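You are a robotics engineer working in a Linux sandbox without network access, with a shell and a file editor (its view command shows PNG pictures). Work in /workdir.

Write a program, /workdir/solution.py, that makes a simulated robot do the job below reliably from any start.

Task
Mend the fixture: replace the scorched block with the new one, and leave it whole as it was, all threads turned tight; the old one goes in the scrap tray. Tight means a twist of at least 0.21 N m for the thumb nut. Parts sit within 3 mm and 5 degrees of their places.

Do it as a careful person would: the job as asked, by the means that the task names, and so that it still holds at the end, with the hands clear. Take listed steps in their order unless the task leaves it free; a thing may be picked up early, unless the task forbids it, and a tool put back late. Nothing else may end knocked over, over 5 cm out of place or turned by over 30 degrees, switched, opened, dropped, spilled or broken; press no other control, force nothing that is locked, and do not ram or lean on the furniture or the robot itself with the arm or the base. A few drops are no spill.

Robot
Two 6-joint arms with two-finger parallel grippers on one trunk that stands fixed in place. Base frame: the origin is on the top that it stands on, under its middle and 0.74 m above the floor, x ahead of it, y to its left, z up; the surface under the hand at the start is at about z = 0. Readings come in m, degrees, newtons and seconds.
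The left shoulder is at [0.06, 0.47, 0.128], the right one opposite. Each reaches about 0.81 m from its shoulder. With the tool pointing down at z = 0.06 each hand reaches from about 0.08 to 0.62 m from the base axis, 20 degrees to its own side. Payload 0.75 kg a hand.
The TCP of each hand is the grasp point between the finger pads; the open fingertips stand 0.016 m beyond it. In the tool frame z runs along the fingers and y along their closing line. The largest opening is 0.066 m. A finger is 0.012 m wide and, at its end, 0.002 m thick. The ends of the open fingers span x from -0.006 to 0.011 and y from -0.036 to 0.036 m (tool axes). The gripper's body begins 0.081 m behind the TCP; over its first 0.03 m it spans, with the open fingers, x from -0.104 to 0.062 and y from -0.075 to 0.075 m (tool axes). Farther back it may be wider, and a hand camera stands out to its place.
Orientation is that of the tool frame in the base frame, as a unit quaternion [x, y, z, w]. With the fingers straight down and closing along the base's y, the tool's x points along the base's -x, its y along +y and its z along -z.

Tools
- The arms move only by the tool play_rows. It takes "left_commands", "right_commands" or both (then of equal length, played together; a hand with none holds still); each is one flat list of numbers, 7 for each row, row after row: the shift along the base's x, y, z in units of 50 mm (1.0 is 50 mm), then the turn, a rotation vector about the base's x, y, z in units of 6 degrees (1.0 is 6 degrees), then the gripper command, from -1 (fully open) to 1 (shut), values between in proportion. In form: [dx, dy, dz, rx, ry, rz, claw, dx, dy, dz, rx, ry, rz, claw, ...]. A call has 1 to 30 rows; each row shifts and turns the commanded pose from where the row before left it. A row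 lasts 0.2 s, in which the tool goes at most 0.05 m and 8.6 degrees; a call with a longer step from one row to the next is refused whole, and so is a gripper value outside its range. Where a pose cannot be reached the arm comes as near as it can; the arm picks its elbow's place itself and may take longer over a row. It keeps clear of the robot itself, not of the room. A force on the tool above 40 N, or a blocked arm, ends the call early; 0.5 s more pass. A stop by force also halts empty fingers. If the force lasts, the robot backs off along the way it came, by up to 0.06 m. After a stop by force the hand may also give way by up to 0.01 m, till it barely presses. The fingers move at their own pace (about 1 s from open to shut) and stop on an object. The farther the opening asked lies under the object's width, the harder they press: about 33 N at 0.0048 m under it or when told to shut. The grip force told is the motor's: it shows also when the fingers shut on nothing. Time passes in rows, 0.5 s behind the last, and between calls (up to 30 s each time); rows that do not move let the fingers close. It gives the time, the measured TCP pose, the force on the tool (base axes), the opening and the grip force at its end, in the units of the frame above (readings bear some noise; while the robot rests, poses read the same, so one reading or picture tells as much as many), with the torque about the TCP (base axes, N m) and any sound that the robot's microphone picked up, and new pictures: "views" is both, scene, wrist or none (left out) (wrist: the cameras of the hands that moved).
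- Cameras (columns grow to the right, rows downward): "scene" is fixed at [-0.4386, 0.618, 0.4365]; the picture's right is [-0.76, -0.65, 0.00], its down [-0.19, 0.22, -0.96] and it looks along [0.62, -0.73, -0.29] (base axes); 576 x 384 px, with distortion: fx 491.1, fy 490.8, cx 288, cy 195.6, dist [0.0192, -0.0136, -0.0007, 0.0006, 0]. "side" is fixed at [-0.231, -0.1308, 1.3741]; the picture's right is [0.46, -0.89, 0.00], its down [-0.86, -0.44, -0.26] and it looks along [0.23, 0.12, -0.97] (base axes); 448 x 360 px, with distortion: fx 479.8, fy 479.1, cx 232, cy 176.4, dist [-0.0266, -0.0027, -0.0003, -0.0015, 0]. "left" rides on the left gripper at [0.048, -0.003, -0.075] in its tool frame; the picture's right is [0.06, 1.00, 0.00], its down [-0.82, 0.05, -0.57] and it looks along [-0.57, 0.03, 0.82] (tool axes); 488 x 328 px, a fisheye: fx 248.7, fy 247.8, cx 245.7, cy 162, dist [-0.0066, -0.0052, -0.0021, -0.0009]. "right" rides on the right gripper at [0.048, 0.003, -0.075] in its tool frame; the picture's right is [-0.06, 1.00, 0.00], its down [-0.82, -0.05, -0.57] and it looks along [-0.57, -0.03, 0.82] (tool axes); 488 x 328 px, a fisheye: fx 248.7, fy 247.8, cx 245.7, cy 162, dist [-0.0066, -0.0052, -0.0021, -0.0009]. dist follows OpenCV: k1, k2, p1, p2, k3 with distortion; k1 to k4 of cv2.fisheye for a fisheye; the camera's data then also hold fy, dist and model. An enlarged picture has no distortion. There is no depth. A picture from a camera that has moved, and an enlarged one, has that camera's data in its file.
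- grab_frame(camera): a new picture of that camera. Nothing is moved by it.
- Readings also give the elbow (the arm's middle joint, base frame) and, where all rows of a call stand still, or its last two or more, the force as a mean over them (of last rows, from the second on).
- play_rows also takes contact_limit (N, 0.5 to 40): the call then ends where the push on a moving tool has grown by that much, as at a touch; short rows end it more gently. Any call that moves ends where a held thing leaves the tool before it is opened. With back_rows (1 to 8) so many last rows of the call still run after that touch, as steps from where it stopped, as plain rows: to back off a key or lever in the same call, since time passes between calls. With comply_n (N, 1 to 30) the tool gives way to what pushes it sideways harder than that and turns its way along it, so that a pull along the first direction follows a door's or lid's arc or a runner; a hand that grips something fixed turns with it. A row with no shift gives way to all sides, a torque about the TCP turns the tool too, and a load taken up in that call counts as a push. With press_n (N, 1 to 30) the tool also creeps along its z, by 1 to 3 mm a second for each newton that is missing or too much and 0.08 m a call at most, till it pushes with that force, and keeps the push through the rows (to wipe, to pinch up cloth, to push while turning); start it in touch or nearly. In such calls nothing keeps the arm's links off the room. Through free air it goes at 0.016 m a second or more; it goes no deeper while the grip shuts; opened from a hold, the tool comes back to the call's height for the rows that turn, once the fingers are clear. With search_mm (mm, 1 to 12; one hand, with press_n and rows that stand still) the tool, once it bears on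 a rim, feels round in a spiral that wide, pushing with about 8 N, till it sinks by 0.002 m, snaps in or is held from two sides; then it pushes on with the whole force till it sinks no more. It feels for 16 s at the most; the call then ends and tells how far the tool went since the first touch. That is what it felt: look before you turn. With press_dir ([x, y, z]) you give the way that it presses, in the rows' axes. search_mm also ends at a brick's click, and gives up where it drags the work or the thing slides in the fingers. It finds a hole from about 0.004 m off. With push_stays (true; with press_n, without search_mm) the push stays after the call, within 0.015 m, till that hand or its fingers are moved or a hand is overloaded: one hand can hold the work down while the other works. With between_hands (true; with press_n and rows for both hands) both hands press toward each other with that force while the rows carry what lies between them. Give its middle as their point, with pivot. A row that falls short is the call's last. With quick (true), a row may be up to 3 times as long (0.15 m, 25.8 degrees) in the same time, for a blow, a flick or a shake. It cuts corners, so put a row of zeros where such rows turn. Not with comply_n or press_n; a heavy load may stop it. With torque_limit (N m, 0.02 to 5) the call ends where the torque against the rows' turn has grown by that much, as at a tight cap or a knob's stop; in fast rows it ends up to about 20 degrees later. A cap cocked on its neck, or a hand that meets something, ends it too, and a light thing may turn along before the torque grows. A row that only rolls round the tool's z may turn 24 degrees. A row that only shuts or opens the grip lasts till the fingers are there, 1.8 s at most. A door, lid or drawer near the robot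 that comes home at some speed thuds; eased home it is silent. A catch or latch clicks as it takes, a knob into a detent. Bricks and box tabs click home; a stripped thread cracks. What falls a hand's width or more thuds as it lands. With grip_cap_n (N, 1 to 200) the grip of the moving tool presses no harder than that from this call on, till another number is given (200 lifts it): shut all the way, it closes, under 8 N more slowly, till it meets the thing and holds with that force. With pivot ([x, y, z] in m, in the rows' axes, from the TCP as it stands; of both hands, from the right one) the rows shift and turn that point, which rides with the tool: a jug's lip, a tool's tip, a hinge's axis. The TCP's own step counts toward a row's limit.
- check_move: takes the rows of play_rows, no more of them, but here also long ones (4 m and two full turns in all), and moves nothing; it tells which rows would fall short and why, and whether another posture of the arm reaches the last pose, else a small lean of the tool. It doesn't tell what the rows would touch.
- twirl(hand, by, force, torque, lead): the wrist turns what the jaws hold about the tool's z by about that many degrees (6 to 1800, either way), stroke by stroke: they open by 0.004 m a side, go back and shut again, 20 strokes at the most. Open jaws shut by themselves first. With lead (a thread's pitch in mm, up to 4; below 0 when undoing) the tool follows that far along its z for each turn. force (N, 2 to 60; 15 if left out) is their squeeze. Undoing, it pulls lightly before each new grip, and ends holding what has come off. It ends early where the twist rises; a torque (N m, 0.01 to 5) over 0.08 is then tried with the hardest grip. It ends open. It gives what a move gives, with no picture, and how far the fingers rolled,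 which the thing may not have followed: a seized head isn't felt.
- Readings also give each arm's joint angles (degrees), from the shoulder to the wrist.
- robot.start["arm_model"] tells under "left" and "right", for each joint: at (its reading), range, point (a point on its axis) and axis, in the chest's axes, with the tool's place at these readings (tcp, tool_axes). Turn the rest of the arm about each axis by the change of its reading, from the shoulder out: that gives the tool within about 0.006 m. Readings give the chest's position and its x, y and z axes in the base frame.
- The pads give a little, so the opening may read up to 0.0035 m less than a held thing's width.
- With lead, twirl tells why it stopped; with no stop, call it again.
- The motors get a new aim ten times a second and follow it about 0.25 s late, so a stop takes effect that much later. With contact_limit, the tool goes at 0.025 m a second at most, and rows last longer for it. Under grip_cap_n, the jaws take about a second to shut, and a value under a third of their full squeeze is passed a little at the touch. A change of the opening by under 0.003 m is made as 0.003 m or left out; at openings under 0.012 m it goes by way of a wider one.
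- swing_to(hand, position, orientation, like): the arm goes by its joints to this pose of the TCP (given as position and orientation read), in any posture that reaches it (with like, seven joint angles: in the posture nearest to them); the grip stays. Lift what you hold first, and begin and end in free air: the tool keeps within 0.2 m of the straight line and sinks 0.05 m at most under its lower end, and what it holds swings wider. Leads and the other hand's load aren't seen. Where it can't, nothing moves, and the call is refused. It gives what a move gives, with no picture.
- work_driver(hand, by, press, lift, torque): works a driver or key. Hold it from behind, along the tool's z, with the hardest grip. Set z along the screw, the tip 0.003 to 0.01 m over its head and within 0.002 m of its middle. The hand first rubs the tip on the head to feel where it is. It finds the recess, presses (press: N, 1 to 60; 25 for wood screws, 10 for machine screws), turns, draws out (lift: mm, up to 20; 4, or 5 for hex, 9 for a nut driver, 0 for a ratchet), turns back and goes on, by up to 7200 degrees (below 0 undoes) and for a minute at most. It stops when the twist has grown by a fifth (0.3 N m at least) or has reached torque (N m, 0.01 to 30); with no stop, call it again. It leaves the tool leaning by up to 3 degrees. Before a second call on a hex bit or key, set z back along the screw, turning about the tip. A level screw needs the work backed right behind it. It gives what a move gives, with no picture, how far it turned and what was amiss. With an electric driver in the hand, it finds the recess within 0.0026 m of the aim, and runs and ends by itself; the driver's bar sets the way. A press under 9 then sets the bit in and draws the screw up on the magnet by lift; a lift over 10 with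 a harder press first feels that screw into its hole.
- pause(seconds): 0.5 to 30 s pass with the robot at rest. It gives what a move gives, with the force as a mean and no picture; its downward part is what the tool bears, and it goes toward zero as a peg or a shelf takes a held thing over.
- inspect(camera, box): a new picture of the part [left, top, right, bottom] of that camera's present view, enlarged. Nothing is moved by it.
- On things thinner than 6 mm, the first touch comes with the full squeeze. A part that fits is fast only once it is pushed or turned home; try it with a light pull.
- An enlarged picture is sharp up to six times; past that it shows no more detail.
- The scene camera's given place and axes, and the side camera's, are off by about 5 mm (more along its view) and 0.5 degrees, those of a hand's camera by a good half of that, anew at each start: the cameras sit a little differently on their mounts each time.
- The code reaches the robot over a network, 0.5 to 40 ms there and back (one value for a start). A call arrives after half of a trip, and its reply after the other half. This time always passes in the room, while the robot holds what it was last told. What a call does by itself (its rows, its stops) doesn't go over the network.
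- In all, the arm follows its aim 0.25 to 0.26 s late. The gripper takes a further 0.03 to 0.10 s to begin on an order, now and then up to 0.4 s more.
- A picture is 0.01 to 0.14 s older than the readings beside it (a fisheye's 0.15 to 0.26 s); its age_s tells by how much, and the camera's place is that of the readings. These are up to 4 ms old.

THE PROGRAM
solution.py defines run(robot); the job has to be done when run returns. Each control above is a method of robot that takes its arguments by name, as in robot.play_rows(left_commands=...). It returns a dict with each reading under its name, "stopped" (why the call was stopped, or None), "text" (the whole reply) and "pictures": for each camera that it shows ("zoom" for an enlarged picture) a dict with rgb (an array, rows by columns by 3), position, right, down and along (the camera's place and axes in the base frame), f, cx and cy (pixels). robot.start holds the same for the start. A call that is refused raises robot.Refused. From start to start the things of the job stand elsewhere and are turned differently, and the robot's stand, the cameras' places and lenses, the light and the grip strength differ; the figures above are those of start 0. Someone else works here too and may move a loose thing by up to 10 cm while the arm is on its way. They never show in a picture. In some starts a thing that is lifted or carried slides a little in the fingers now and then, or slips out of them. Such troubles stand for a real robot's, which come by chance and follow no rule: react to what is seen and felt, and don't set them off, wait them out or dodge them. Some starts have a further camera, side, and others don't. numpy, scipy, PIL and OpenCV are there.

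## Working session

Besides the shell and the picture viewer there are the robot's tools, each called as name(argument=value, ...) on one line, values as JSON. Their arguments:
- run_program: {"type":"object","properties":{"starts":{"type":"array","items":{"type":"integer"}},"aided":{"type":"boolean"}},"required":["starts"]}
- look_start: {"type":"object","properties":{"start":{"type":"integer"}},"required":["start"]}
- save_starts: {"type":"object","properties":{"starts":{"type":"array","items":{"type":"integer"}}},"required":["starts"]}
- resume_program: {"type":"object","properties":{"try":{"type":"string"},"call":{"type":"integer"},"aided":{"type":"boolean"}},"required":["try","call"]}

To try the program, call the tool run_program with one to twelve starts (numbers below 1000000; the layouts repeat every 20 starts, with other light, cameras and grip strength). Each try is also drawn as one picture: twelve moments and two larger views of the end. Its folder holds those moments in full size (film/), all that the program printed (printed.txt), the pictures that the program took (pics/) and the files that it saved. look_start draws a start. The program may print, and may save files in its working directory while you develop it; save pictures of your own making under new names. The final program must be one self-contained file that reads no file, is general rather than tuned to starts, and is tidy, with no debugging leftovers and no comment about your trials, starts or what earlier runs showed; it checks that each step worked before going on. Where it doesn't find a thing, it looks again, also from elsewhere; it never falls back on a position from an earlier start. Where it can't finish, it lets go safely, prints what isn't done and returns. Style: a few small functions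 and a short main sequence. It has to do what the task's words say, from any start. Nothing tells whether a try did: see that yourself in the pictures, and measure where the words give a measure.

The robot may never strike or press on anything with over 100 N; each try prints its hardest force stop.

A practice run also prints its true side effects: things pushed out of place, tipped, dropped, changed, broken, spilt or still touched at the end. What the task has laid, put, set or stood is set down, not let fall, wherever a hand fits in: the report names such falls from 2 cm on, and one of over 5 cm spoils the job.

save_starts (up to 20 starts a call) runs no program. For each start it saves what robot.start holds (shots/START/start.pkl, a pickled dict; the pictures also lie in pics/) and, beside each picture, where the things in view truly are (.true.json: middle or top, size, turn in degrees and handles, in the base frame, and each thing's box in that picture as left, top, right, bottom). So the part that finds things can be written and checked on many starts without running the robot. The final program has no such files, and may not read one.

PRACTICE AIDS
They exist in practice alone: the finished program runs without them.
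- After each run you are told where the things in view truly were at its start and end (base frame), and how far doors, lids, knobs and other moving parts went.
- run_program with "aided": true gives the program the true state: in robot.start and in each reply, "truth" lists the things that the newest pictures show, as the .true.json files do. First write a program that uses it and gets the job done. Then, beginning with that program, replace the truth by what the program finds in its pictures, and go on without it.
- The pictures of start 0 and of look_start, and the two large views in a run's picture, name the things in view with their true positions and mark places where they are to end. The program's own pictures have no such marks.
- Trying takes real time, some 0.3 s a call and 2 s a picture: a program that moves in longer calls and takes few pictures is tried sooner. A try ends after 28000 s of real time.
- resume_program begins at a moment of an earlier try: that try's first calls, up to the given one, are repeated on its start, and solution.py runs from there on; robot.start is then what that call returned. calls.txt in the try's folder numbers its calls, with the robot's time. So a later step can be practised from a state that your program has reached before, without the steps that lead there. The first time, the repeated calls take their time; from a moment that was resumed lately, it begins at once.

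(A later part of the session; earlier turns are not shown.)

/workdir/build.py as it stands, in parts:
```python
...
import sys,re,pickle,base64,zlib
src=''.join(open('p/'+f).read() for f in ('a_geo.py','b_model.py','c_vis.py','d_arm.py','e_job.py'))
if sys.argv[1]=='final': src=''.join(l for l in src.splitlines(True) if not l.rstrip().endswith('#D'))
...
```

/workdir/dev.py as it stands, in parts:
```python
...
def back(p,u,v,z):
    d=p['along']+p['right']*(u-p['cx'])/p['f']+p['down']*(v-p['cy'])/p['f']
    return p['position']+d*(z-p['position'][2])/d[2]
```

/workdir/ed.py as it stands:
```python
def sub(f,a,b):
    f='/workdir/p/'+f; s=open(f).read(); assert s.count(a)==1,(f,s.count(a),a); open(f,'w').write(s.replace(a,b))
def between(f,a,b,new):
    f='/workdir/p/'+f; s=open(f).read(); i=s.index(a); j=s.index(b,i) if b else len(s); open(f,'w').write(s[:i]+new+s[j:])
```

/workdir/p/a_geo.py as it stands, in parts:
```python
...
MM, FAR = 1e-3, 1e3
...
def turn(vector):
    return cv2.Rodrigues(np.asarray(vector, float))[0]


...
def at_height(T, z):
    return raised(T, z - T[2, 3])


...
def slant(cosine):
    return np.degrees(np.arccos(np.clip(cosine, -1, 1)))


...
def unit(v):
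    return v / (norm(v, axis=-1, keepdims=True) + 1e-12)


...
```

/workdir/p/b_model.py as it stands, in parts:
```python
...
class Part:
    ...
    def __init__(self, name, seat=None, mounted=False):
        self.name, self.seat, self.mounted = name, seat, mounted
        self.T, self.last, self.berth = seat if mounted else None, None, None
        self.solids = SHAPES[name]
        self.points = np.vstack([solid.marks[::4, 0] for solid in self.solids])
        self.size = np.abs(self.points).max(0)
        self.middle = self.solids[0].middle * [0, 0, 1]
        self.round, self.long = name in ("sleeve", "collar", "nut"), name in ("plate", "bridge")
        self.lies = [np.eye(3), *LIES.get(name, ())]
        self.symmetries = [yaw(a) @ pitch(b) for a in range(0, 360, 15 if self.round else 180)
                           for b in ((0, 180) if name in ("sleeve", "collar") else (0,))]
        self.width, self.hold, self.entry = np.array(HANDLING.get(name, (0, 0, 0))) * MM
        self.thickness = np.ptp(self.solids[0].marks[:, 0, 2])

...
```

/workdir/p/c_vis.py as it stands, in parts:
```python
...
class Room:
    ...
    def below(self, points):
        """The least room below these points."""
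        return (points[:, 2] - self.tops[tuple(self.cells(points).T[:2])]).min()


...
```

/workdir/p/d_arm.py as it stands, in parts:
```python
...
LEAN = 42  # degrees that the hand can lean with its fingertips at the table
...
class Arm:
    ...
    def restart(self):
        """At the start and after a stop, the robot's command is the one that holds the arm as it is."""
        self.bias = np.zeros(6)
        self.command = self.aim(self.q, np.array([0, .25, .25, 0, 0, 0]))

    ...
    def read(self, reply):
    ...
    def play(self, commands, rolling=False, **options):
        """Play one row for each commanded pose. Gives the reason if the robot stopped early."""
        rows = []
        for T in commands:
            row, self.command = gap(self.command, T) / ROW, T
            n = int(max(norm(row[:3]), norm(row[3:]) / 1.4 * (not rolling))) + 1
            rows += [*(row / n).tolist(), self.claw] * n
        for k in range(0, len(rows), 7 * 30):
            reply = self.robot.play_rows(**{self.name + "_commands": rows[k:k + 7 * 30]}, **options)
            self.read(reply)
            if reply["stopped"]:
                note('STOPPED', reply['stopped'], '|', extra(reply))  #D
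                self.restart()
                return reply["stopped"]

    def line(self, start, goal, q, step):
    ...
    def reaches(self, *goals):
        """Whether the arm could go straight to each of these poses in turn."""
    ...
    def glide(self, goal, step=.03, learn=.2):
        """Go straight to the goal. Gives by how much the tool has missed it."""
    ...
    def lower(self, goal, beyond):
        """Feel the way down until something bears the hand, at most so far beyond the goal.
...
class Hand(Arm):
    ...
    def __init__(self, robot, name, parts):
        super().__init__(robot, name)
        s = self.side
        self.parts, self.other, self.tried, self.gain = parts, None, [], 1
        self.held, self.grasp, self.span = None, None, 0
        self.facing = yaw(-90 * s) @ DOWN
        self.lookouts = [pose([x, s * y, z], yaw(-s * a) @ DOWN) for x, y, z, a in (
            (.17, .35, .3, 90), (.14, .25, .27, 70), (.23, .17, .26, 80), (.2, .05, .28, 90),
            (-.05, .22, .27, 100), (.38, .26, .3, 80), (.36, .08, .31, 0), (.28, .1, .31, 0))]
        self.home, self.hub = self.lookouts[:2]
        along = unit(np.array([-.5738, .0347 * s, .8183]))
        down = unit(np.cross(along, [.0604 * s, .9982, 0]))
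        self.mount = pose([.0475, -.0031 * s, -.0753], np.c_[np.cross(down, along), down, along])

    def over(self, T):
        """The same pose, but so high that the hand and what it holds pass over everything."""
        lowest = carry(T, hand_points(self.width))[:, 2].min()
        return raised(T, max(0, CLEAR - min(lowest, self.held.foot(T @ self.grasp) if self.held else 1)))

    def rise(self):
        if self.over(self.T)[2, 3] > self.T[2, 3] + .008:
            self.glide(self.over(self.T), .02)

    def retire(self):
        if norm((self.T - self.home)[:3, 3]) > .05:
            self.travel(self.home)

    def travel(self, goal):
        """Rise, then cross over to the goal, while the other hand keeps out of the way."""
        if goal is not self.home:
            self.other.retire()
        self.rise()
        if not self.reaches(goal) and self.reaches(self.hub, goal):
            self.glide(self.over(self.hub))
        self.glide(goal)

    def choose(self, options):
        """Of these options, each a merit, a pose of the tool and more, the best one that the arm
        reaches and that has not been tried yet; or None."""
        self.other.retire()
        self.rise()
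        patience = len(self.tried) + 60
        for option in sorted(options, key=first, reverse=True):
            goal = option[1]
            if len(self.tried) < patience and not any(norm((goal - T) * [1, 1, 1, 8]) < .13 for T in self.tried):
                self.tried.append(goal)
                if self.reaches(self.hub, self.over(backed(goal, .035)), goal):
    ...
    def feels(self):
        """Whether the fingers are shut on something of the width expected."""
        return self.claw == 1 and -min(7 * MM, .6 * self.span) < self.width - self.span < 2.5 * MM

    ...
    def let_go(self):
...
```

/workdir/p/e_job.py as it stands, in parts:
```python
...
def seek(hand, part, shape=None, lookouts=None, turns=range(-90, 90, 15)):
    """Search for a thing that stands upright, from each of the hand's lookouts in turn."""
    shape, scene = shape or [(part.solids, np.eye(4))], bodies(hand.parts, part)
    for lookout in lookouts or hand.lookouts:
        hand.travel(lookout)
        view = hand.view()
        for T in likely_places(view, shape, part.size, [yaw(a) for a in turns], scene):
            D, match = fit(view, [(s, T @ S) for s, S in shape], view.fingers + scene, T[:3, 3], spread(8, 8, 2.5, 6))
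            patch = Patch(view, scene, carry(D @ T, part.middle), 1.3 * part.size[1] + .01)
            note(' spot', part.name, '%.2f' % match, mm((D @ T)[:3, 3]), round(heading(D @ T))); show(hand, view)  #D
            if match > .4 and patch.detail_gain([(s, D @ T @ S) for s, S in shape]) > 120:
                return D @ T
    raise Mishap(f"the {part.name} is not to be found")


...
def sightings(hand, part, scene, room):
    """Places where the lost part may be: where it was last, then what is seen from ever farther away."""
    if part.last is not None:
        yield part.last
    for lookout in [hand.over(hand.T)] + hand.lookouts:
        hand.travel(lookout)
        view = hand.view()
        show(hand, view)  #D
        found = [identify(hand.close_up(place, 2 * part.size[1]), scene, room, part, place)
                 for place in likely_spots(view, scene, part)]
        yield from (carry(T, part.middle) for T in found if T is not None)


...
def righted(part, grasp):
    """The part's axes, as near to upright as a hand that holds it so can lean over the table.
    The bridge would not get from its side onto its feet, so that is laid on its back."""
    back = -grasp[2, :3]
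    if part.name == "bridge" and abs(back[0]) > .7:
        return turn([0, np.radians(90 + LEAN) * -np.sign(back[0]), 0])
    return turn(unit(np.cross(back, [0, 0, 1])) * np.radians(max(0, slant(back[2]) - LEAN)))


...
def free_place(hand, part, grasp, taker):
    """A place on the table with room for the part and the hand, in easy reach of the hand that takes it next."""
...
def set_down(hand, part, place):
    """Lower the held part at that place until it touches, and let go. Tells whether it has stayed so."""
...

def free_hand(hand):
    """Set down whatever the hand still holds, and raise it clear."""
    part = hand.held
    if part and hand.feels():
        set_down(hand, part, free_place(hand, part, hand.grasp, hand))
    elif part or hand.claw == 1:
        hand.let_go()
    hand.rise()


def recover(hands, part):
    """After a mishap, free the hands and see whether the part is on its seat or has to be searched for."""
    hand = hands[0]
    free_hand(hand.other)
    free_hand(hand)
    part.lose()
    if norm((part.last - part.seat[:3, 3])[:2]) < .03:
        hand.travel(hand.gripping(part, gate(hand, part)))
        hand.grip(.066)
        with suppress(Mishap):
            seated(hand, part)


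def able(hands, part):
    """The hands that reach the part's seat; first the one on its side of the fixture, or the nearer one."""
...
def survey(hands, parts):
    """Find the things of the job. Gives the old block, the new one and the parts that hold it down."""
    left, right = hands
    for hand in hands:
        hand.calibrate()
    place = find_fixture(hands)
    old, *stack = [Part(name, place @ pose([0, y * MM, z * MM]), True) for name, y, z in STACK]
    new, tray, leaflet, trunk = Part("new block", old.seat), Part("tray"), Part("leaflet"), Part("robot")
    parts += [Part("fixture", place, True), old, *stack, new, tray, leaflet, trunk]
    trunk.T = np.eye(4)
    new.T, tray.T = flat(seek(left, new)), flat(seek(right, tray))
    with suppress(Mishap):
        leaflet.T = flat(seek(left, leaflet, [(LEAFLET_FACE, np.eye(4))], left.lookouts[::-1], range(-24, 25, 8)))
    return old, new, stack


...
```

```bash
cd /workdir; cp -r p p016; cat > tmp/e1.py <<'E'
from ed import *
sub('e_job.py','''    return turn(unit(np.cross(back, [0, 0, 1])) * np.radians(max(0, slant(back[2]) - LEAN)))''',
'''    axis = unit(np.cross(back, [0, 0, 1]) + .01 * grasp[1, :3])
    return turn(axis * np.radians(max(0, slant(back[2]) - LEAN)))''')
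sub('b_model.py','''self.thickness = np.ptp(self.solids[0].marks[:, 0, 2])''','''self.thickness = np.ptp(self.solids[0].marks[:, 0, 2]) if self.long else self.size[2]''')
sub('d_arm.py','''-min(7 * MM, .6 * self.span) < self.width - self.span < 2.5 * MM''','''.55 * self.span < self.width < self.span + 2.5 * MM''')
sub('d_arm.py','''(.38, .26, .3, 80), (.36, .08, .31, 0)''','''(.37, .26, .26, 80), (.36, .08, .26, 0)''')
sub('d_arm.py','''            self.glide(self.over(self.hub))
        self.glide(goal)
''','''            self.glide(self.over(self.hub))
        if norm(self.glide(goal)) > 7 * MM and self.reaches(goal):
            self.restart()

    def views(self, lookouts):
        """A view from each of these lookouts that the arm reaches."""
        for lookout in lookouts:
            self.other.retire()
            self.rise()
            if self.reaches(self.hub, lookout):
                self.travel(lookout)
                yield self.view()
''')
sub('e_job.py','''    for lookout in lookouts or hand.lookouts:
        hand.travel(lookout)
        view = hand.view()
''','''    for view in hand.views(lookouts or hand.lookouts):
''')
sub('e_job.py','''        yield part.last
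    for lookout in [hand.over(hand.T)] + hand.lookouts:
        hand.travel(lookout)
        view = hand.view()
''','''        yield part.last - [0, 0, max(0, room.below(part.last[None]) - part.middle[2])]
    for view in hand.views([hand.over(hand.T)] + hand.lookouts):
''')
between('e_job.py','def free_hand','def recover','''def free_hand(hand):
    """Set down whatever the hand still holds, and raise it clear."""
    part = hand.held
    if part and hand.feels():
        set_down(hand, part, free_place(hand, part, hand.grasp, hand))
    elif part or hand.claw == 1:
        hand.let_go()
    hand.rise()


def withdraw(hand):
    """Take the hand away empty. If no better place is found, what it holds is lowered where it is."""
    with suppress(Mishap):
        free_hand(hand)
    with suppress(Mishap):
        if hand.held:
            hand.lower(at_height(hand.T, 0), 0)
    with suppress(Mishap):
        if hand.held:
            hand.let_go()
        hand.retire()


''')
sub('e_job.py','''    for hand in hands:
        hand.retire()
    snap''','''    for hand in sorted(hands, key=lambda h: -norm(h.T - h.home)):
        withdraw(hand)
    snap''')
sub('d_arm.py','''            reply = self.robot.play_rows(**{self.name + "_commands": rows[k:k + 7 * 30]}, **options)
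            self.read(reply)
            if reply["stopped"]:
''','''            try:
                reply = self.robot.play_rows(**{self.name + "_commands": rows[k:k + 7 * 30]}, **options)
            except self.robot.Refused as refusal:
                reply = dict(self.robot.pause(seconds=.5), stopped=str(refusal))
            self.read(reply)
            if reply["stopped"]:
''')
E
PYTHONPATH=. python3 tmp/e1.py; python3 build.py dev
```

```text
1446 lines
```

run_program(starts=[400,401,402,403,404,405,406,407,408,409,410,411], aided=true)

```text
start 400: the program ran to its end; ended at 982 s after 957 calls; force stops 0; side effects: none; picture: runs/017_start400/film.png
truly, at the start (base frame, m): new block middle [0.185, 0.297, 0.016], turned 119.0 degrees; nest plate middle [0.17, 0.01, 0.073], turned -90.0 degrees; pressure bridge middle [0.17, 0.01, 0.099], turned -90.0 degrees; spacer sleeve middle [0.17, 0.078, 0.09], turned -90.0 degrees; thrust collar middle [0.17, 0.078, 0.121], turned -90.0 degrees; spacer sleeve middle [0.17, -0.058, 0.09], turned -90.0 degrees; thrust collar middle [0.17, -0.058, 0.121], turned -90.0 degrees; thumb nut middle [0.17, 0.078, 0.134], turned -90.0 degrees; thumb nut middle [0.17, -0.058, 0.134], turned -90.0 degrees; scorched block middle [0.17, 0.01, 0.06], turned -90.0 degrees; scrap bin top [0.103, -0.264, 0.004], turned -92.0 degrees; leaflet middle [0.473, -0.043, 0.133], turned -90.0 degrees; scrap tray middle [0.103, -0.264, 0.023], turned -92.0 degrees
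truly, at the end (base frame, m): new block middle [0.17, 0.01, 0.061], turned 90.0 degrees; nest plate middle [0.17, 0.009, 0.074], turned -90.0 degrees; pressure bridge middle [0.27, 0.164, 0.018], turned -60.0 degrees; spacer sleeve middle [0.109, 0.153, 0.015], turned -90.0 degrees; thrust collar middle [0.26, 0.336, 0.005], turned -90.0 degrees; spacer sleeve middle [0.232, -0.275, 0.015], turned -87.0 degrees; thrust collar middle [0.232, -0.214, 0.005], turned -89.0 degrees; thumb nut middle [0.119, 0.223, 0.009], turned 46.0 degrees; thumb nut middle [0.252, -0.144, 0.009], turned 77.0 degrees; scorched block middle [0.104, -0.312, 0.02], turned -2.0 degrees; scrap bin top [0.104, -0.271, 0.004], turned -92.0 degrees; scrap tray middle [0.104, -0.271, 0.023], turned -92.0 degrees
Mishap: the fixture does not look as it should
Mishap: the fixture does not look as it should
Mishap: the fixture does not look as it should
Mishap: the fixture does not look as it should
Mishap: the fixture does not look as it should
Mishap: the fixture does not look as it should
Mishap: the fixture does not look as it should
Not done: too many mishaps with the plate
real 2002 s

start 401: the program ran to its end; ended at 990 s after 965 calls; force stops 0; side effects: none; picture: runs/017_start401/film.png
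truly, at the start (base frame, m): new block middle [0.173, 0.275, 0.016], turned 63.0 degrees; nest plate middle [0.22, 0.06, 0.073], turned -90.0 degrees; pressure bridge middle [0.22, 0.06, 0.099], turned -90.0 degrees; spacer sleeve middle [0.22, 0.128, 0.09], turned -90.0 degrees; thrust collar middle [0.22, 0.128, 0.121], turned -90.0 degrees; spacer sleeve middle [0.22, -0.008, 0.09], turned -90.0 degrees; thrust collar middle [0.22, -0.008, 0.121], turned -90.0 degrees; thumb nut middle [0.22, 0.128, 0.134], turned -90.0 degrees; thumb nut middle [0.22, -0.008, 0.134], turned -90.0 degrees; scorched block middle [0.22, 0.06, 0.06], turned -90.0 degrees; scrap bin top [0.194, -0.243, 0.004], turned -109.0 degrees; leaflet middle [0.507, 0.207, 0.133], turned -82.0 degrees; scrap tray middle [0.194, -0.243, 0.023], turned -109.0 degrees
truly, at the end (base frame, m): new block middle [0.22, 0.06, 0.061], turned 90.0 degrees; nest plate middle [0.221, 0.059, 0.074], turned -90.0 degrees; pressure bridge middle [0.255, 0.342, 0.018], turned -75.0 degrees; spacer sleeve middle [0.144, 0.202, 0.015], turned -90.0 degrees; thrust collar middle [-0.016, 0.16, 0.005], turned -90.0 degrees; spacer sleeve middle [0.263, -0.107, 0.015], turned -107.0 degrees; thrust collar middle [0.084, -0.145, 0.005], turned -90.0 degrees; thumb nut middle [-0.017, 0.23, 0.009], turned 35.0 degrees; thumb nut middle [0.113, -0.085, 0.009], turned 88.0 degrees; scorched block middle [0.2, -0.24, 0.02], turned -19.0 degrees; scrap bin top [0.194, -0.243, 0.004], turned -109.0 degrees; scrap tray middle [0.194, -0.243, 0.023], turned -109.0 degrees; leaflet middle [0.507, 0.207, 0.133], turned -82.0 degrees
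Mishap: the fixture does not look as it should
Mishap: the fixture does not look as it should
Mishap: the fixture does not look as it should
Mishap: the fixture does not look as it should
Mishap: the fixture does not look as it should
Mishap: the fixture does not look as it should
Mishap: the fixture does not look as it should
Not done: too many mishaps with the plate
real 1975 s

start 402: the program ran to its end; ended at 1119 s after 1065 calls; force stops 0; side effects: none; picture: runs/017_start402/film.png
truly, at the start (base frame, m): new block middle [0.299, 0.125, 0.016], turned -11.0 degrees; nest plate middle [0.22, -0.04, 0.073], turned -90.0 degrees; pressure bridge middle [0.22, -0.04, 0.099], turned -90.0 degrees; spacer sleeve middle [0.22, 0.028, 0.09], turned -90.0 degrees; thrust collar middle [0.22, 0.028, 0.121], turned -90.0 degrees; spacer sleeve middle [0.22, -0.108, 0.09], turned -90.0 degrees; thrust collar middle [0.22, -0.108, 0.121], turned -90.0 degrees; thumb nut middle [0.22, 0.028, 0.134], turned -90.0 degrees; thumb nut middle [0.22, -0.108, 0.134], turned -90.0 degrees; scorched block middle [0.22, -0.04, 0.06], turned -90.0 degrees; scrap bin top [0.291, -0.295, 0.004], turned -69.0 degrees; scrap tray middle [0.291, -0.295, 0.023], turned -69.0 degrees; leaflet middle [0.53, -0.076, 0.133], turned -92.0 degrees
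truly, at the end (base frame, m): new block middle [0.22, -0.04, 0.061], turned 90.0 degrees; nest plate middle [0.221, -0.039, 0.074], turned -90.0 degrees; pressure bridge middle [-0.017, -0.178, 0.018], turned -90.0 degrees; spacer sleeve middle [0.23, 0.2, 0.015], turned -89.0 degrees; thrust collar middle [0.17, 0.178, 0.005], turned -91.0 degrees; spacer sleeve middle [0.195, -0.201, 0.015], turned -75.0 degrees; thrust collar middle [0.145, -0.192, 0.005], turned -90.0 degrees; thumb nut middle [0.138, 0.119, 0.009], turned 46.0 degrees; thumb nut middle [0.136, -0.269, 0.009], turned 97.0 degrees; scorched block middle [0.293, -0.289, 0.02], turned -159.0 degrees; scrap bin top [0.291, -0.295, 0.004], turned -69.0 degrees; scrap tray middle [0.291, -0.295, 0.023], turned -69.0 degrees
Mishap: the new block is not where it was
Mishap: the fixture does not look as it should
Mishap: the fixture does not look as it should
Mishap: the fixture does not look as it should
Mishap: the fixture does not look as it should
Mishap: the fixture does not look as it should
Mishap: the fixture does not look as it should
Mishap: the fixture does not look as it should
Not done: too many mishaps with the plate
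real 2208 s

start 403: the program ran to its end; ended at 1000 s after 969 calls; force stops 0; side effects: none; picture: runs/017_start403/film.png
truly, at the start (base frame, m): new block middle [0.2, 0.246, 0.016], turned -132.0 degrees; nest plate middle [0.17, 0.01, 0.073], turned -90.0 degrees; pressure bridge middle [0.17, 0.01, 0.099], turned -90.0 degrees; spacer sleeve middle [0.17, 0.078, 0.09], turned -90.0 degrees; thrust collar middle [0.17, 0.078, 0.121], turned -90.0 degrees; spacer sleeve middle [0.17, -0.058, 0.09], turned -90.0 degrees; thrust collar middle [0.17, -0.058, 0.121], turned -90.0 degrees; thumb nut middle [0.17, 0.078, 0.134], turned -90.0 degrees; thumb nut middle [0.17, -0.058, 0.134], turned -90.0 degrees; scorched block middle [0.17, 0.01, 0.06], turned -90.0 degrees; scrap bin top [0.183, -0.283, 0.004], turned -64.0 degrees; leaflet middle [0.396, 0.111, 0.133], turned -102.0 degrees; scrap tray middle [0.183, -0.283, 0.023], turned -64.0 degrees
truly, at the end (base frame, m): new block middle [0.17, 0.01, 0.061], turned -90.0 degrees; nest plate middle [0.171, 0.009, 0.074], turned -90.0 degrees; pressure bridge middle [0.259, 0.389, 0.018], turned -75.0 degrees; spacer sleeve middle [0.108, 0.26, 0.015], turned -90.0 degrees; thrust collar middle [0.118, 0.19, 0.005], turned -105.0 degrees; spacer sleeve middle [0.018, -0.251, 0.015], turned -90.0 degrees; thrust collar middle [0.037, -0.188, 0.005], turned -90.0 degrees; thumb nut middle [0.249, 0.169, 0.009], turned 46.0 degrees; thumb nut middle [0.087, -0.138, 0.009], turned 89.0 degrees; scorched block middle [0.182, -0.282, 0.02], turned -154.0 degrees; scrap bin top [0.183, -0.283, 0.004], turned -64.0 degrees; scrap tray middle [0.183, -0.283, 0.023], turned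 -64.0 degrees; leaflet middle [0.396, 0.111, 0.133], turned -102.0 degrees
Mishap: the fixture does not look as it should
Mishap: the fixture does not look as it should
Mishap: the fixture does not look as it should
Mishap: the fixture does not look as it should
Mishap: the fixture does not look as it should
Mishap: the fixture does not look as it should
Mishap: the fixture does not look as it should
Not done: too many mishaps with the plate
real 2044 s

start 404: the program ran to its end; ended at 819 s after 737 calls; force stops 0; side effects: none; picture: runs/017_start404/film.png
truly, at the start (base frame, m): new block middle [0.162, 0.212, 0.016], turned 123.0 degrees; nest plate middle [0.17, 0.01, 0.073], turned -90.0 degrees; pressure bridge middle [0.17, 0.01, 0.099], turned -90.0 degrees; spacer sleeve middle [0.17, 0.078, 0.09], turned -90.0 degrees; thrust collar middle [0.17, 0.078, 0.121], turned -90.0 degrees; spacer sleeve middle [0.17, -0.058, 0.09], turned -90.0 degrees; thrust collar middle [0.17, -0.058, 0.121], turned -90.0 degrees; thumb nut middle [0.17, 0.078, 0.134], turned -90.0 degrees; thumb nut middle [0.17, -0.058, 0.134], turned -90.0 degrees; scorched block middle [0.17, 0.01, 0.06], turned -90.0 degrees; scrap bin top [0.228, -0.249, 0.004], turned -71.0 degrees; leaflet middle [0.459, 0.034, 0.133], turned -92.0 degrees; scrap tray middle [0.228, -0.249, 0.023], turned -71.0 degrees
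truly, at the end (base frame, m): new block middle [0.17, 0.01, 0.061], turned 90.0 degrees; nest plate middle [0.041, 0.169, 0.007], turned -91.0 degrees; pressure bridge middle [0.261, 0.228, 0.018], turned -91.0 degrees; spacer sleeve middle [0.302, 0.078, 0.015], turned -91.0 degrees; thrust collar middle [0.182, 0.298, 0.005], turned -91.0 degrees; spacer sleeve middle [0.01, -0.17, 0.015], turned -90.0 degrees; thrust collar middle [0.081, -0.22, 0.005], turned -90.0 degrees; thumb nut middle [0.252, 0.368, 0.009], turned 44.0 degrees; thumb nut middle [0.08, -0.152, 0.009], turned 78.0 degrees; scorched block middle [0.231, -0.245, 0.02], turned -161.0 degrees; scrap bin top [0.228, -0.249, 0.004], turned -71.0 degrees; scrap tray middle [0.228, -0.249, 0.023], turned -71.0 degrees
Mishap: the new block is not where it was
Mishap: the fixture does not look as it should
Mishap: the fixture does not look as it should
Mishap: the fixture does not look as it should
Mishap: the fixture does not look as it should
Mishap: the fixture does not look as it should
Mishap: the fixture does not look as it should
Not done: too many mishaps with the new block
real 1737 s

start 405: the program ran to its end; ended at 993 s after 964 calls; force stops 0; side effects: none; picture: runs/017_start405/film.png
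truly, at the start (base frame, m): new block middle [0.243, 0.146, 0.016], turned -104.0 degrees; nest plate middle [0.17, 0.01, 0.073], turned -90.0 degrees; pressure bridge middle [0.17, 0.01, 0.099], turned -90.0 degrees; spacer sleeve middle [0.17, 0.078, 0.09], turned -90.0 degrees; thrust collar middle [0.17, 0.078, 0.121], turned -90.0 degrees; spacer sleeve middle [0.17, -0.058, 0.09], turned -90.0 degrees; thrust collar middle [0.17, -0.058, 0.121], turned -90.0 degrees; thumb nut middle [0.17, 0.078, 0.134], turned -90.0 degrees; thumb nut middle [0.17, -0.058, 0.134], turned -90.0 degrees; scorched block middle [0.17, 0.01, 0.06], turned -90.0 degrees; scrap bin top [0.134, -0.25, 0.004], turned -122.0 degrees; leaflet middle [0.461, 0.009, 0.133], turned -77.0 degrees; scrap tray middle [0.134, -0.25, 0.023], turned -122.0 degrees
truly, at the end (base frame, m): new block middle [0.17, 0.01, 0.061], turned -90.0 degrees; nest plate middle [0.17, 0.01, 0.074], turned -90.0 degrees; pressure bridge middle [0.166, 0.254, 0.018], turned -90.0 degrees; spacer sleeve middle [0.245, 0.367, 0.015], turned -90.0 degrees; thrust collar middle [0.254, 0.306, 0.005], turned -90.0 degrees; spacer sleeve middle [-0.011, -0.226, 0.015], turned -90.0 degrees; thrust collar middle [0.018, -0.165, 0.005], turned -90.0 degrees; thumb nut middle [0.254, 0.236, 0.009], turned 48.0 degrees; thumb nut middle [0.258, -0.143, 0.009], turned 79.0 degrees; scorched block middle [0.133, -0.246, 0.02], turned -31.0 degrees; scrap bin top [0.134, -0.25, 0.004], turned -122.0 degrees; scrap tray middle [0.134, -0.25, 0.023], turned -122.0 degrees
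Mishap: the fixture does not look as it should
Mishap: the fixture does not look as it should
Mishap: the fixture does not look as it should
Mishap: the fixture does not look as it should
Mishap: the fixture does not look as it should
Mishap: the fixture does not look as it should
Mishap: the fixture does not look as it should
Not done: too many mishaps with the plate
real 2016 s

start 406: the program ran to its end; ended at 1081 s after 1030 calls; force stops 0; side effects: none; picture: runs/017_start406/film.png
truly, at the start (base frame, m): new block middle [0.127, 0.26, 0.016], turned 149.0 degrees; nest plate middle [0.22, 0.06, 0.073], turned -90.0 degrees; pressure bridge middle [0.22, 0.06, 0.099], turned -90.0 degrees; spacer sleeve middle [0.22, 0.128, 0.09], turned -90.0 degrees; thrust collar middle [0.22, 0.128, 0.121], turned -90.0 degrees; spacer sleeve middle [0.22, -0.008, 0.09], turned -90.0 degrees; thrust collar middle [0.22, -0.008, 0.121], turned -90.0 degrees; thumb nut middle [0.22, 0.128, 0.134], turned -90.0 degrees; thumb nut middle [0.22, -0.008, 0.134], turned -90.0 degrees; scorched block middle [0.22, 0.06, 0.06], turned -90.0 degrees; scrap bin top [0.316, -0.248, 0.004], turned -92.0 degrees; leaflet middle [0.495, 0.108, 0.133], turned -72.0 degrees; scrap tray middle [0.316, -0.248, 0.023], turned -92.0 degrees
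truly, at the end (base frame, m): new block middle [0.22, 0.06, 0.061], turned 90.0 degrees; nest plate middle [0.22, 0.06, 0.074], turned -90.0 degrees; pressure bridge middle [0.267, 0.301, 0.018], turned -91.0 degrees; spacer sleeve middle [0.094, 0.1, 0.015], turned -91.0 degrees; thrust collar middle [0.195, 0.299, 0.005], turned -166.0 degrees; spacer sleeve middle [0.261, -0.14, 0.015], turned -90.0 degrees; thrust collar middle [0.161, -0.158, 0.005], turned -90.0 degrees; thumb nut middle [0.106, 0.169, 0.009], turned -45.0 degrees; thumb nut middle [0.132, -0.097, 0.009], turned 82.0 degrees; scorched block middle [0.281, -0.262, 0.02], turned -90.0 degrees; scrap bin top [0.302, -0.248, 0.004], turned -92.0 degrees; scrap tray middle [0.302, -0.248, 0.023], turned -92.0 degrees; leaflet middle [0.495, 0.108, 0.133], turned -72.0 degrees
Mishap: the fixture does not look as it should
Mishap: the fixture does not look as it should
Mishap: the fixture does not look as it should
Mishap: the fixture does not look as it should
Mishap: the fixture does not look as it should
Mishap: the fixture does not look as it should
Mishap: the fixture does not look as it should
Not done: too many mishaps with the plate
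real 2168 s

start 407: the program ran to its end; ended at 1111 s after 1061 calls; force stops 0; side effects: none; picture: runs/017_start407/film.png
truly, at the start (base frame, m): new block middle [0.191, 0.307, 0.016], turned 81.0 degrees; nest plate middle [0.22, -0.04, 0.073], turned -90.0 degrees; pressure bridge middle [0.22, -0.04, 0.099], turned -90.0 degrees; spacer sleeve middle [0.22, 0.028, 0.09], turned -90.0 degrees; thrust collar middle [0.22, 0.028, 0.121], turned -90.0 degrees; spacer sleeve middle [0.22, -0.108, 0.09], turned -90.0 degrees; thrust collar middle [0.22, -0.108, 0.121], turned -90.0 degrees; thumb nut middle [0.22, 0.028, 0.134], turned -90.0 degrees; thumb nut middle [0.22, -0.108, 0.134], turned -90.0 degrees; scorched block middle [0.22, -0.04, 0.06], turned -90.0 degrees; scrap bin top [0.243, -0.383, 0.004], turned -52.0 degrees; leaflet middle [0.499, 0.09, 0.133], turned -103.0 degrees; scrap tray middle [0.243, -0.383, 0.023], turned -52.0 degrees
truly, at the end (base frame, m): new block middle [0.22, -0.04, 0.061], turned 90.0 degrees; nest plate middle [0.22, -0.039, 0.074], turned -90.0 degrees; pressure bridge middle [-0.016, -0.179, 0.018], turned -89.0 degrees; spacer sleeve middle [0.236, 0.168, 0.015], turned -90.0 degrees; thrust collar middle [0.166, 0.179, 0.005], turned -89.0 degrees; spacer sleeve middle [0.167, -0.19, 0.015], turned -74.0 degrees; thrust collar middle [0.256, -0.229, 0.005], turned -119.0 degrees; thumb nut middle [0.136, 0.118, 0.009], turned 53.0 degrees; thumb nut middle [0.156, -0.249, 0.009], turned 92.0 degrees; scorched block middle [0.243, -0.38, 0.02], turned -142.0 degrees; scrap bin top [0.243, -0.383, 0.004], turned -52.0 degrees; scrap tray middle [0.243, -0.383, 0.023],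 turned -52.0 degrees
Mishap: stopped in row 4 (right hand): the held thing left the tool; the commanded pose is now the measured one
Mishap: the fixture does not look as it should
Mishap: the fixture does not look as it should
Mishap: the fixture does not look as it should
Mishap: the fixture does not look as it should
Mishap: the fixture does not look as it should
Mishap: the fixture does not look as it should
Mishap: the fixture does not look as it should
Not done: too many mishaps with the plate
real 2201 s

start 408: the program ran to its end; ended at 1048 s after 1018 calls; force stops 0; side effects: none; picture: runs/017_start408/film.png
truly, at the start (base frame, m): new block middle [0.141, 0.233, 0.016], turned 21.0 degrees; nest plate middle [0.17, 0.01, 0.073], turned -90.0 degrees; pressure bridge middle [0.17, 0.01, 0.099], turned -90.0 degrees; spacer sleeve middle [0.17, 0.078, 0.09], turned -90.0 degrees; thrust collar middle [0.17, 0.078, 0.121], turned -90.0 degrees; spacer sleeve middle [0.17, -0.058, 0.09], turned -90.0 degrees; thrust collar middle [0.17, -0.058, 0.121], turned -90.0 degrees; thumb nut middle [0.17, 0.078, 0.134], turned -90.0 degrees; thumb nut middle [0.17, -0.058, 0.134], turned -90.0 degrees; scorched block middle [0.17, 0.01, 0.06], turned -90.0 degrees; scrap bin top [0.218, -0.261, 0.004], turned -79.0 degrees; leaflet middle [0.446, 0.164, 0.133], turned -98.0 degrees; scrap tray middle [0.218, -0.261, 0.023], turned -79.0 degrees
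truly, at the end (base frame, m): new block middle [0.17, 0.01, 0.061], turned 90.0 degrees; nest plate middle [0.17, 0.009, 0.074], turned -90.0 degrees; pressure bridge middle [0.25, 0.232, 0.018], turned -90.0 degrees; spacer sleeve middle [0.129, 0.164, 0.015], turned -105.0 degrees; thrust collar middle [-0.03, 0.263, 0.005], turned -89.0 degrees; spacer sleeve middle [0.009, -0.156, 0.015], turned -90.0 degrees; thrust collar middle [0.049, -0.205, 0.005], turned -97.0 degrees; thumb nut middle [0.25, 0.373, 0.009], turned 50.0 degrees; thumb nut middle [0.079, -0.145, 0.009], turned 80.0 degrees; scorched block middle [0.22, -0.255, 0.02], turned -168.0 degrees; scrap bin top [0.218, -0.26, 0.004], turned -79.0 degrees; scrap tray middle [0.218, -0.26, 0.023], turned -79.0 degrees; leaflet middle [0.446, 0.164, 0.133], turned -98.0 degrees
Mishap: stopped in row 7 (right hand): the held thing left the tool; the commanded pose is now the measured one
Mishap: the fixture does not look as it should
Mishap: the fixture does not look as it should
Mishap: the fixture does not look as it should
Mishap: the fixture does not look as it should
Mishap: the fixture does not look as it should
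Mishap: the fixture does not look as it should
Mishap: stopped in row 11 (left hand): the held thing left the tool; the commanded pose is now the measured one
Mishap: the fixture does not look as it should
Not done: too many mishaps with the plate
real 2083 s

start 409: the program ran to its end; ended at 1075 s after 1012 calls; force stops 0; side effects: none; picture: runs/017_start409/film.png
truly, at the start (base frame, m): new block middle [0.276, 0.12, 0.016], turned -103.0 degrees; nest plate middle [0.22, -0.09, 0.073], turned -90.0 degrees; pressure bridge middle [0.22, -0.09, 0.099], turned -90.0 degrees; spacer sleeve middle [0.22, -0.022, 0.09], turned -90.0 degrees; thrust collar middle [0.22, -0.022, 0.121], turned -90.0 degrees; spacer sleeve middle [0.22, -0.158, 0.09], turned -90.0 degrees; thrust collar middle [0.22, -0.158, 0.121], turned -90.0 degrees; thumb nut middle [0.22, -0.022, 0.134], turned -90.0 degrees; thumb nut middle [0.22, -0.158, 0.134], turned -90.0 degrees; scorched block middle [0.22, -0.09, 0.06], turned -90.0 degrees; scrap bin top [0.298, -0.377, 0.004], turned -120.0 degrees; scrap tray middle [0.298, -0.377, 0.023], turned -120.0 degrees
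truly, at the end (base frame, m): new block middle [0.22, -0.09, 0.061], turned 90.0 degrees; nest plate middle [0.22, -0.089, 0.074], turned -90.0 degrees; pressure bridge middle [-0.023, -0.186, 0.018], turned -89.0 degrees; spacer sleeve middle [0.116, 0.124, 0.015], turned -90.0 degrees; thrust collar middle [0.196, 0.133, 0.005], turned -90.0 degrees; spacer sleeve middle [0.25, -0.255, 0.015], turned -30.0 degrees; thrust collar middle [0.199, -0.284, 0.005], turned -59.0 degrees; thumb nut middle [0.137, 0.061, 0.009], turned 47.0 degrees; thumb nut middle [0.138, -0.255, 0.009], turned 94.0 degrees; scorched block middle [0.302, -0.377, 0.02], turned -30.0 degrees; scrap bin top [0.298, -0.377, 0.004], turned -120.0 degrees; scrap tray middle [0.298, -0.377, 0.023], turned -120.0 degrees
Mishap: stopped in row 5 (left hand): the held thing left the tool; the commanded pose is now the measured one
Mishap: stopped in row 7 (right hand): the held thing left the tool; the commanded pose is now the measured one
Mishap: the fixture does not look as it should
Mishap: the fixture does not look as it should
Mishap: the fixture does not look as it should
Mishap: the fixture does not look as it should
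Mishap: the fixture does not look as it should
Mishap: the fixture does not look as it should
Not done: too many mishaps with the plate
real 2098 s

start 410: the program ran to its end; ended at 1016 s after 1002 calls; force stops 0; side effects: none; picture: runs/017_start410/film.png
truly, at the start (base frame, m): new block middle [0.187, 0.269, 0.016], turned 125.0 degrees; nest plate middle [0.22, 0.06, 0.073], turned -90.0 degrees; pressure bridge middle [0.22, 0.06, 0.099], turned -90.0 degrees; spacer sleeve middle [0.22, 0.128, 0.09], turned -90.0 degrees; thrust collar middle [0.22, 0.128, 0.121], turned -90.0 degrees; spacer sleeve middle [0.22, -0.008, 0.09], turned -90.0 degrees; thrust collar middle [0.22, -0.008, 0.121], turned -90.0 degrees; thumb nut middle [0.22, 0.128, 0.134], turned -90.0 degrees; thumb nut middle [0.22, -0.008, 0.134], turned -90.0 degrees; scorched block middle [0.22, 0.06, 0.06], turned -90.0 degrees; scrap bin top [0.216, -0.242, 0.004], turned -63.0 degrees; leaflet middle [0.435, 0.17, 0.133], turned -96.0 degrees; scrap tray middle [0.216, -0.242, 0.023], turned -63.0 degrees
truly, at the end (base frame, m): new block middle [0.22, 0.06, 0.061], turned 90.0 degrees; nest plate middle [0.22, 0.059, 0.074], turned -90.0 degrees; pressure bridge middle [-0.018, 0.172, 0.018], turned -89.0 degrees; spacer sleeve middle [0.271, 0.224, 0.015], turned -74.0 degrees; thrust collar middle [0.264, 0.384, 0.005], turned -89.0 degrees; spacer sleeve middle [0.277, -0.095, 0.015], turned -105.0 degrees; thrust collar middle [0.088, -0.14, 0.005], turned -90.0 degrees; thumb nut middle [0.263, 0.314, 0.009], turned 29.0 degrees; thumb nut middle [0.148, -0.099, 0.009], turned 88.0 degrees; scorched block middle [0.221, -0.242, 0.02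], turned -154.0 degrees; scrap bin top [0.216, -0.242, 0.004], turned -63.0 degrees; scrap tray middle [0.216, -0.242, 0.023], turned -63.0 degrees; leaflet middle [0.435, 0.17, 0.133], turned -96.0 degrees
Mishap: the fixture does not look as it should
Mishap: the fixture does not look as it should
Mishap: the fixture does not look as it should
Mishap: the fixture does not look as it should
Mishap: the fixture does not look as it should
Mishap: the fixture does not look as it should
Mishap: the fixture does not look as it should
Not done: too many mishaps with the plate
real 2022 s

start 411: the program ran to its end; ended at 1041 s after 1015 calls; force stops 0; side effects: none; picture: runs/017_start411/film.png
truly, at the start (base frame, m): new block middle [0.238, 0.178, 0.016], turned 61.0 degrees; nest plate middle [0.17, 0.01, 0.073], turned -90.0 degrees; pressure bridge middle [0.17, 0.01, 0.099], turned -90.0 degrees; spacer sleeve middle [0.17, 0.078, 0.09], turned -90.0 degrees; thrust collar middle [0.17, 0.078, 0.121], turned -90.0 degrees; spacer sleeve middle [0.17, -0.058, 0.09], turned -90.0 degrees; thrust collar middle [0.17, -0.058, 0.121], turned -90.0 degrees; thumb nut middle [0.17, 0.078, 0.134], turned -90.0 degrees; thumb nut middle [0.17, -0.058, 0.134], turned -90.0 degrees; scorched block middle [0.17, 0.01, 0.06], turned -90.0 degrees; scrap bin top [0.189, -0.25, 0.004], turned -83.0 degrees; leaflet middle [0.442, -0.041, 0.133], turned -96.0 degrees; scrap tray middle [0.189, -0.25, 0.023], turned -83.0 degrees
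truly, at the end (base frame, m): new block middle [0.17, 0.01, 0.061], turned 90.0 degrees; nest plate middle [0.17, 0.009, 0.074], turned -90.0 degrees; pressure bridge middle [0.124, 0.249, 0.018], turned -89.0 degrees; spacer sleeve middle [0.297, 0.082, 0.015], turned -89.0 degrees; spacer sleeve middle [-0.012, -0.201, 0.015], turned -89.0 degrees; thrust collar middle [0.049, -0.22, 0.005], turned -89.0 degrees; thumb nut middle [0.216, 0.28, 0.009], turned 47.0 degrees; thumb nut middle [0.039, -0.15, 0.009], turned 79.0 degrees; scorched block middle [0.191, -0.244, 0.02], turned -173.0 degrees; scrap bin top [0.19, -0.25, 0.004], turned -83.0 degrees; scrap tray middle [0.19, -0.25, 0.023], turned -83.0 degrees
Mishap: stopped in row 8 (left hand): the held thing left the tool; the commanded pose is now the measured one
Mishap: the fixture does not look as it should
Mishap: the fixture does not look as it should
Mishap: the fixture does not look as it should
Mishap: the fixture does not look as it should
Mishap: the fixture does not look as it should
Mishap: the fixture does not look as it should
Mishap: the fixture does not look as it should
Not done: too many mishaps with the plate
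real 2111 s
```

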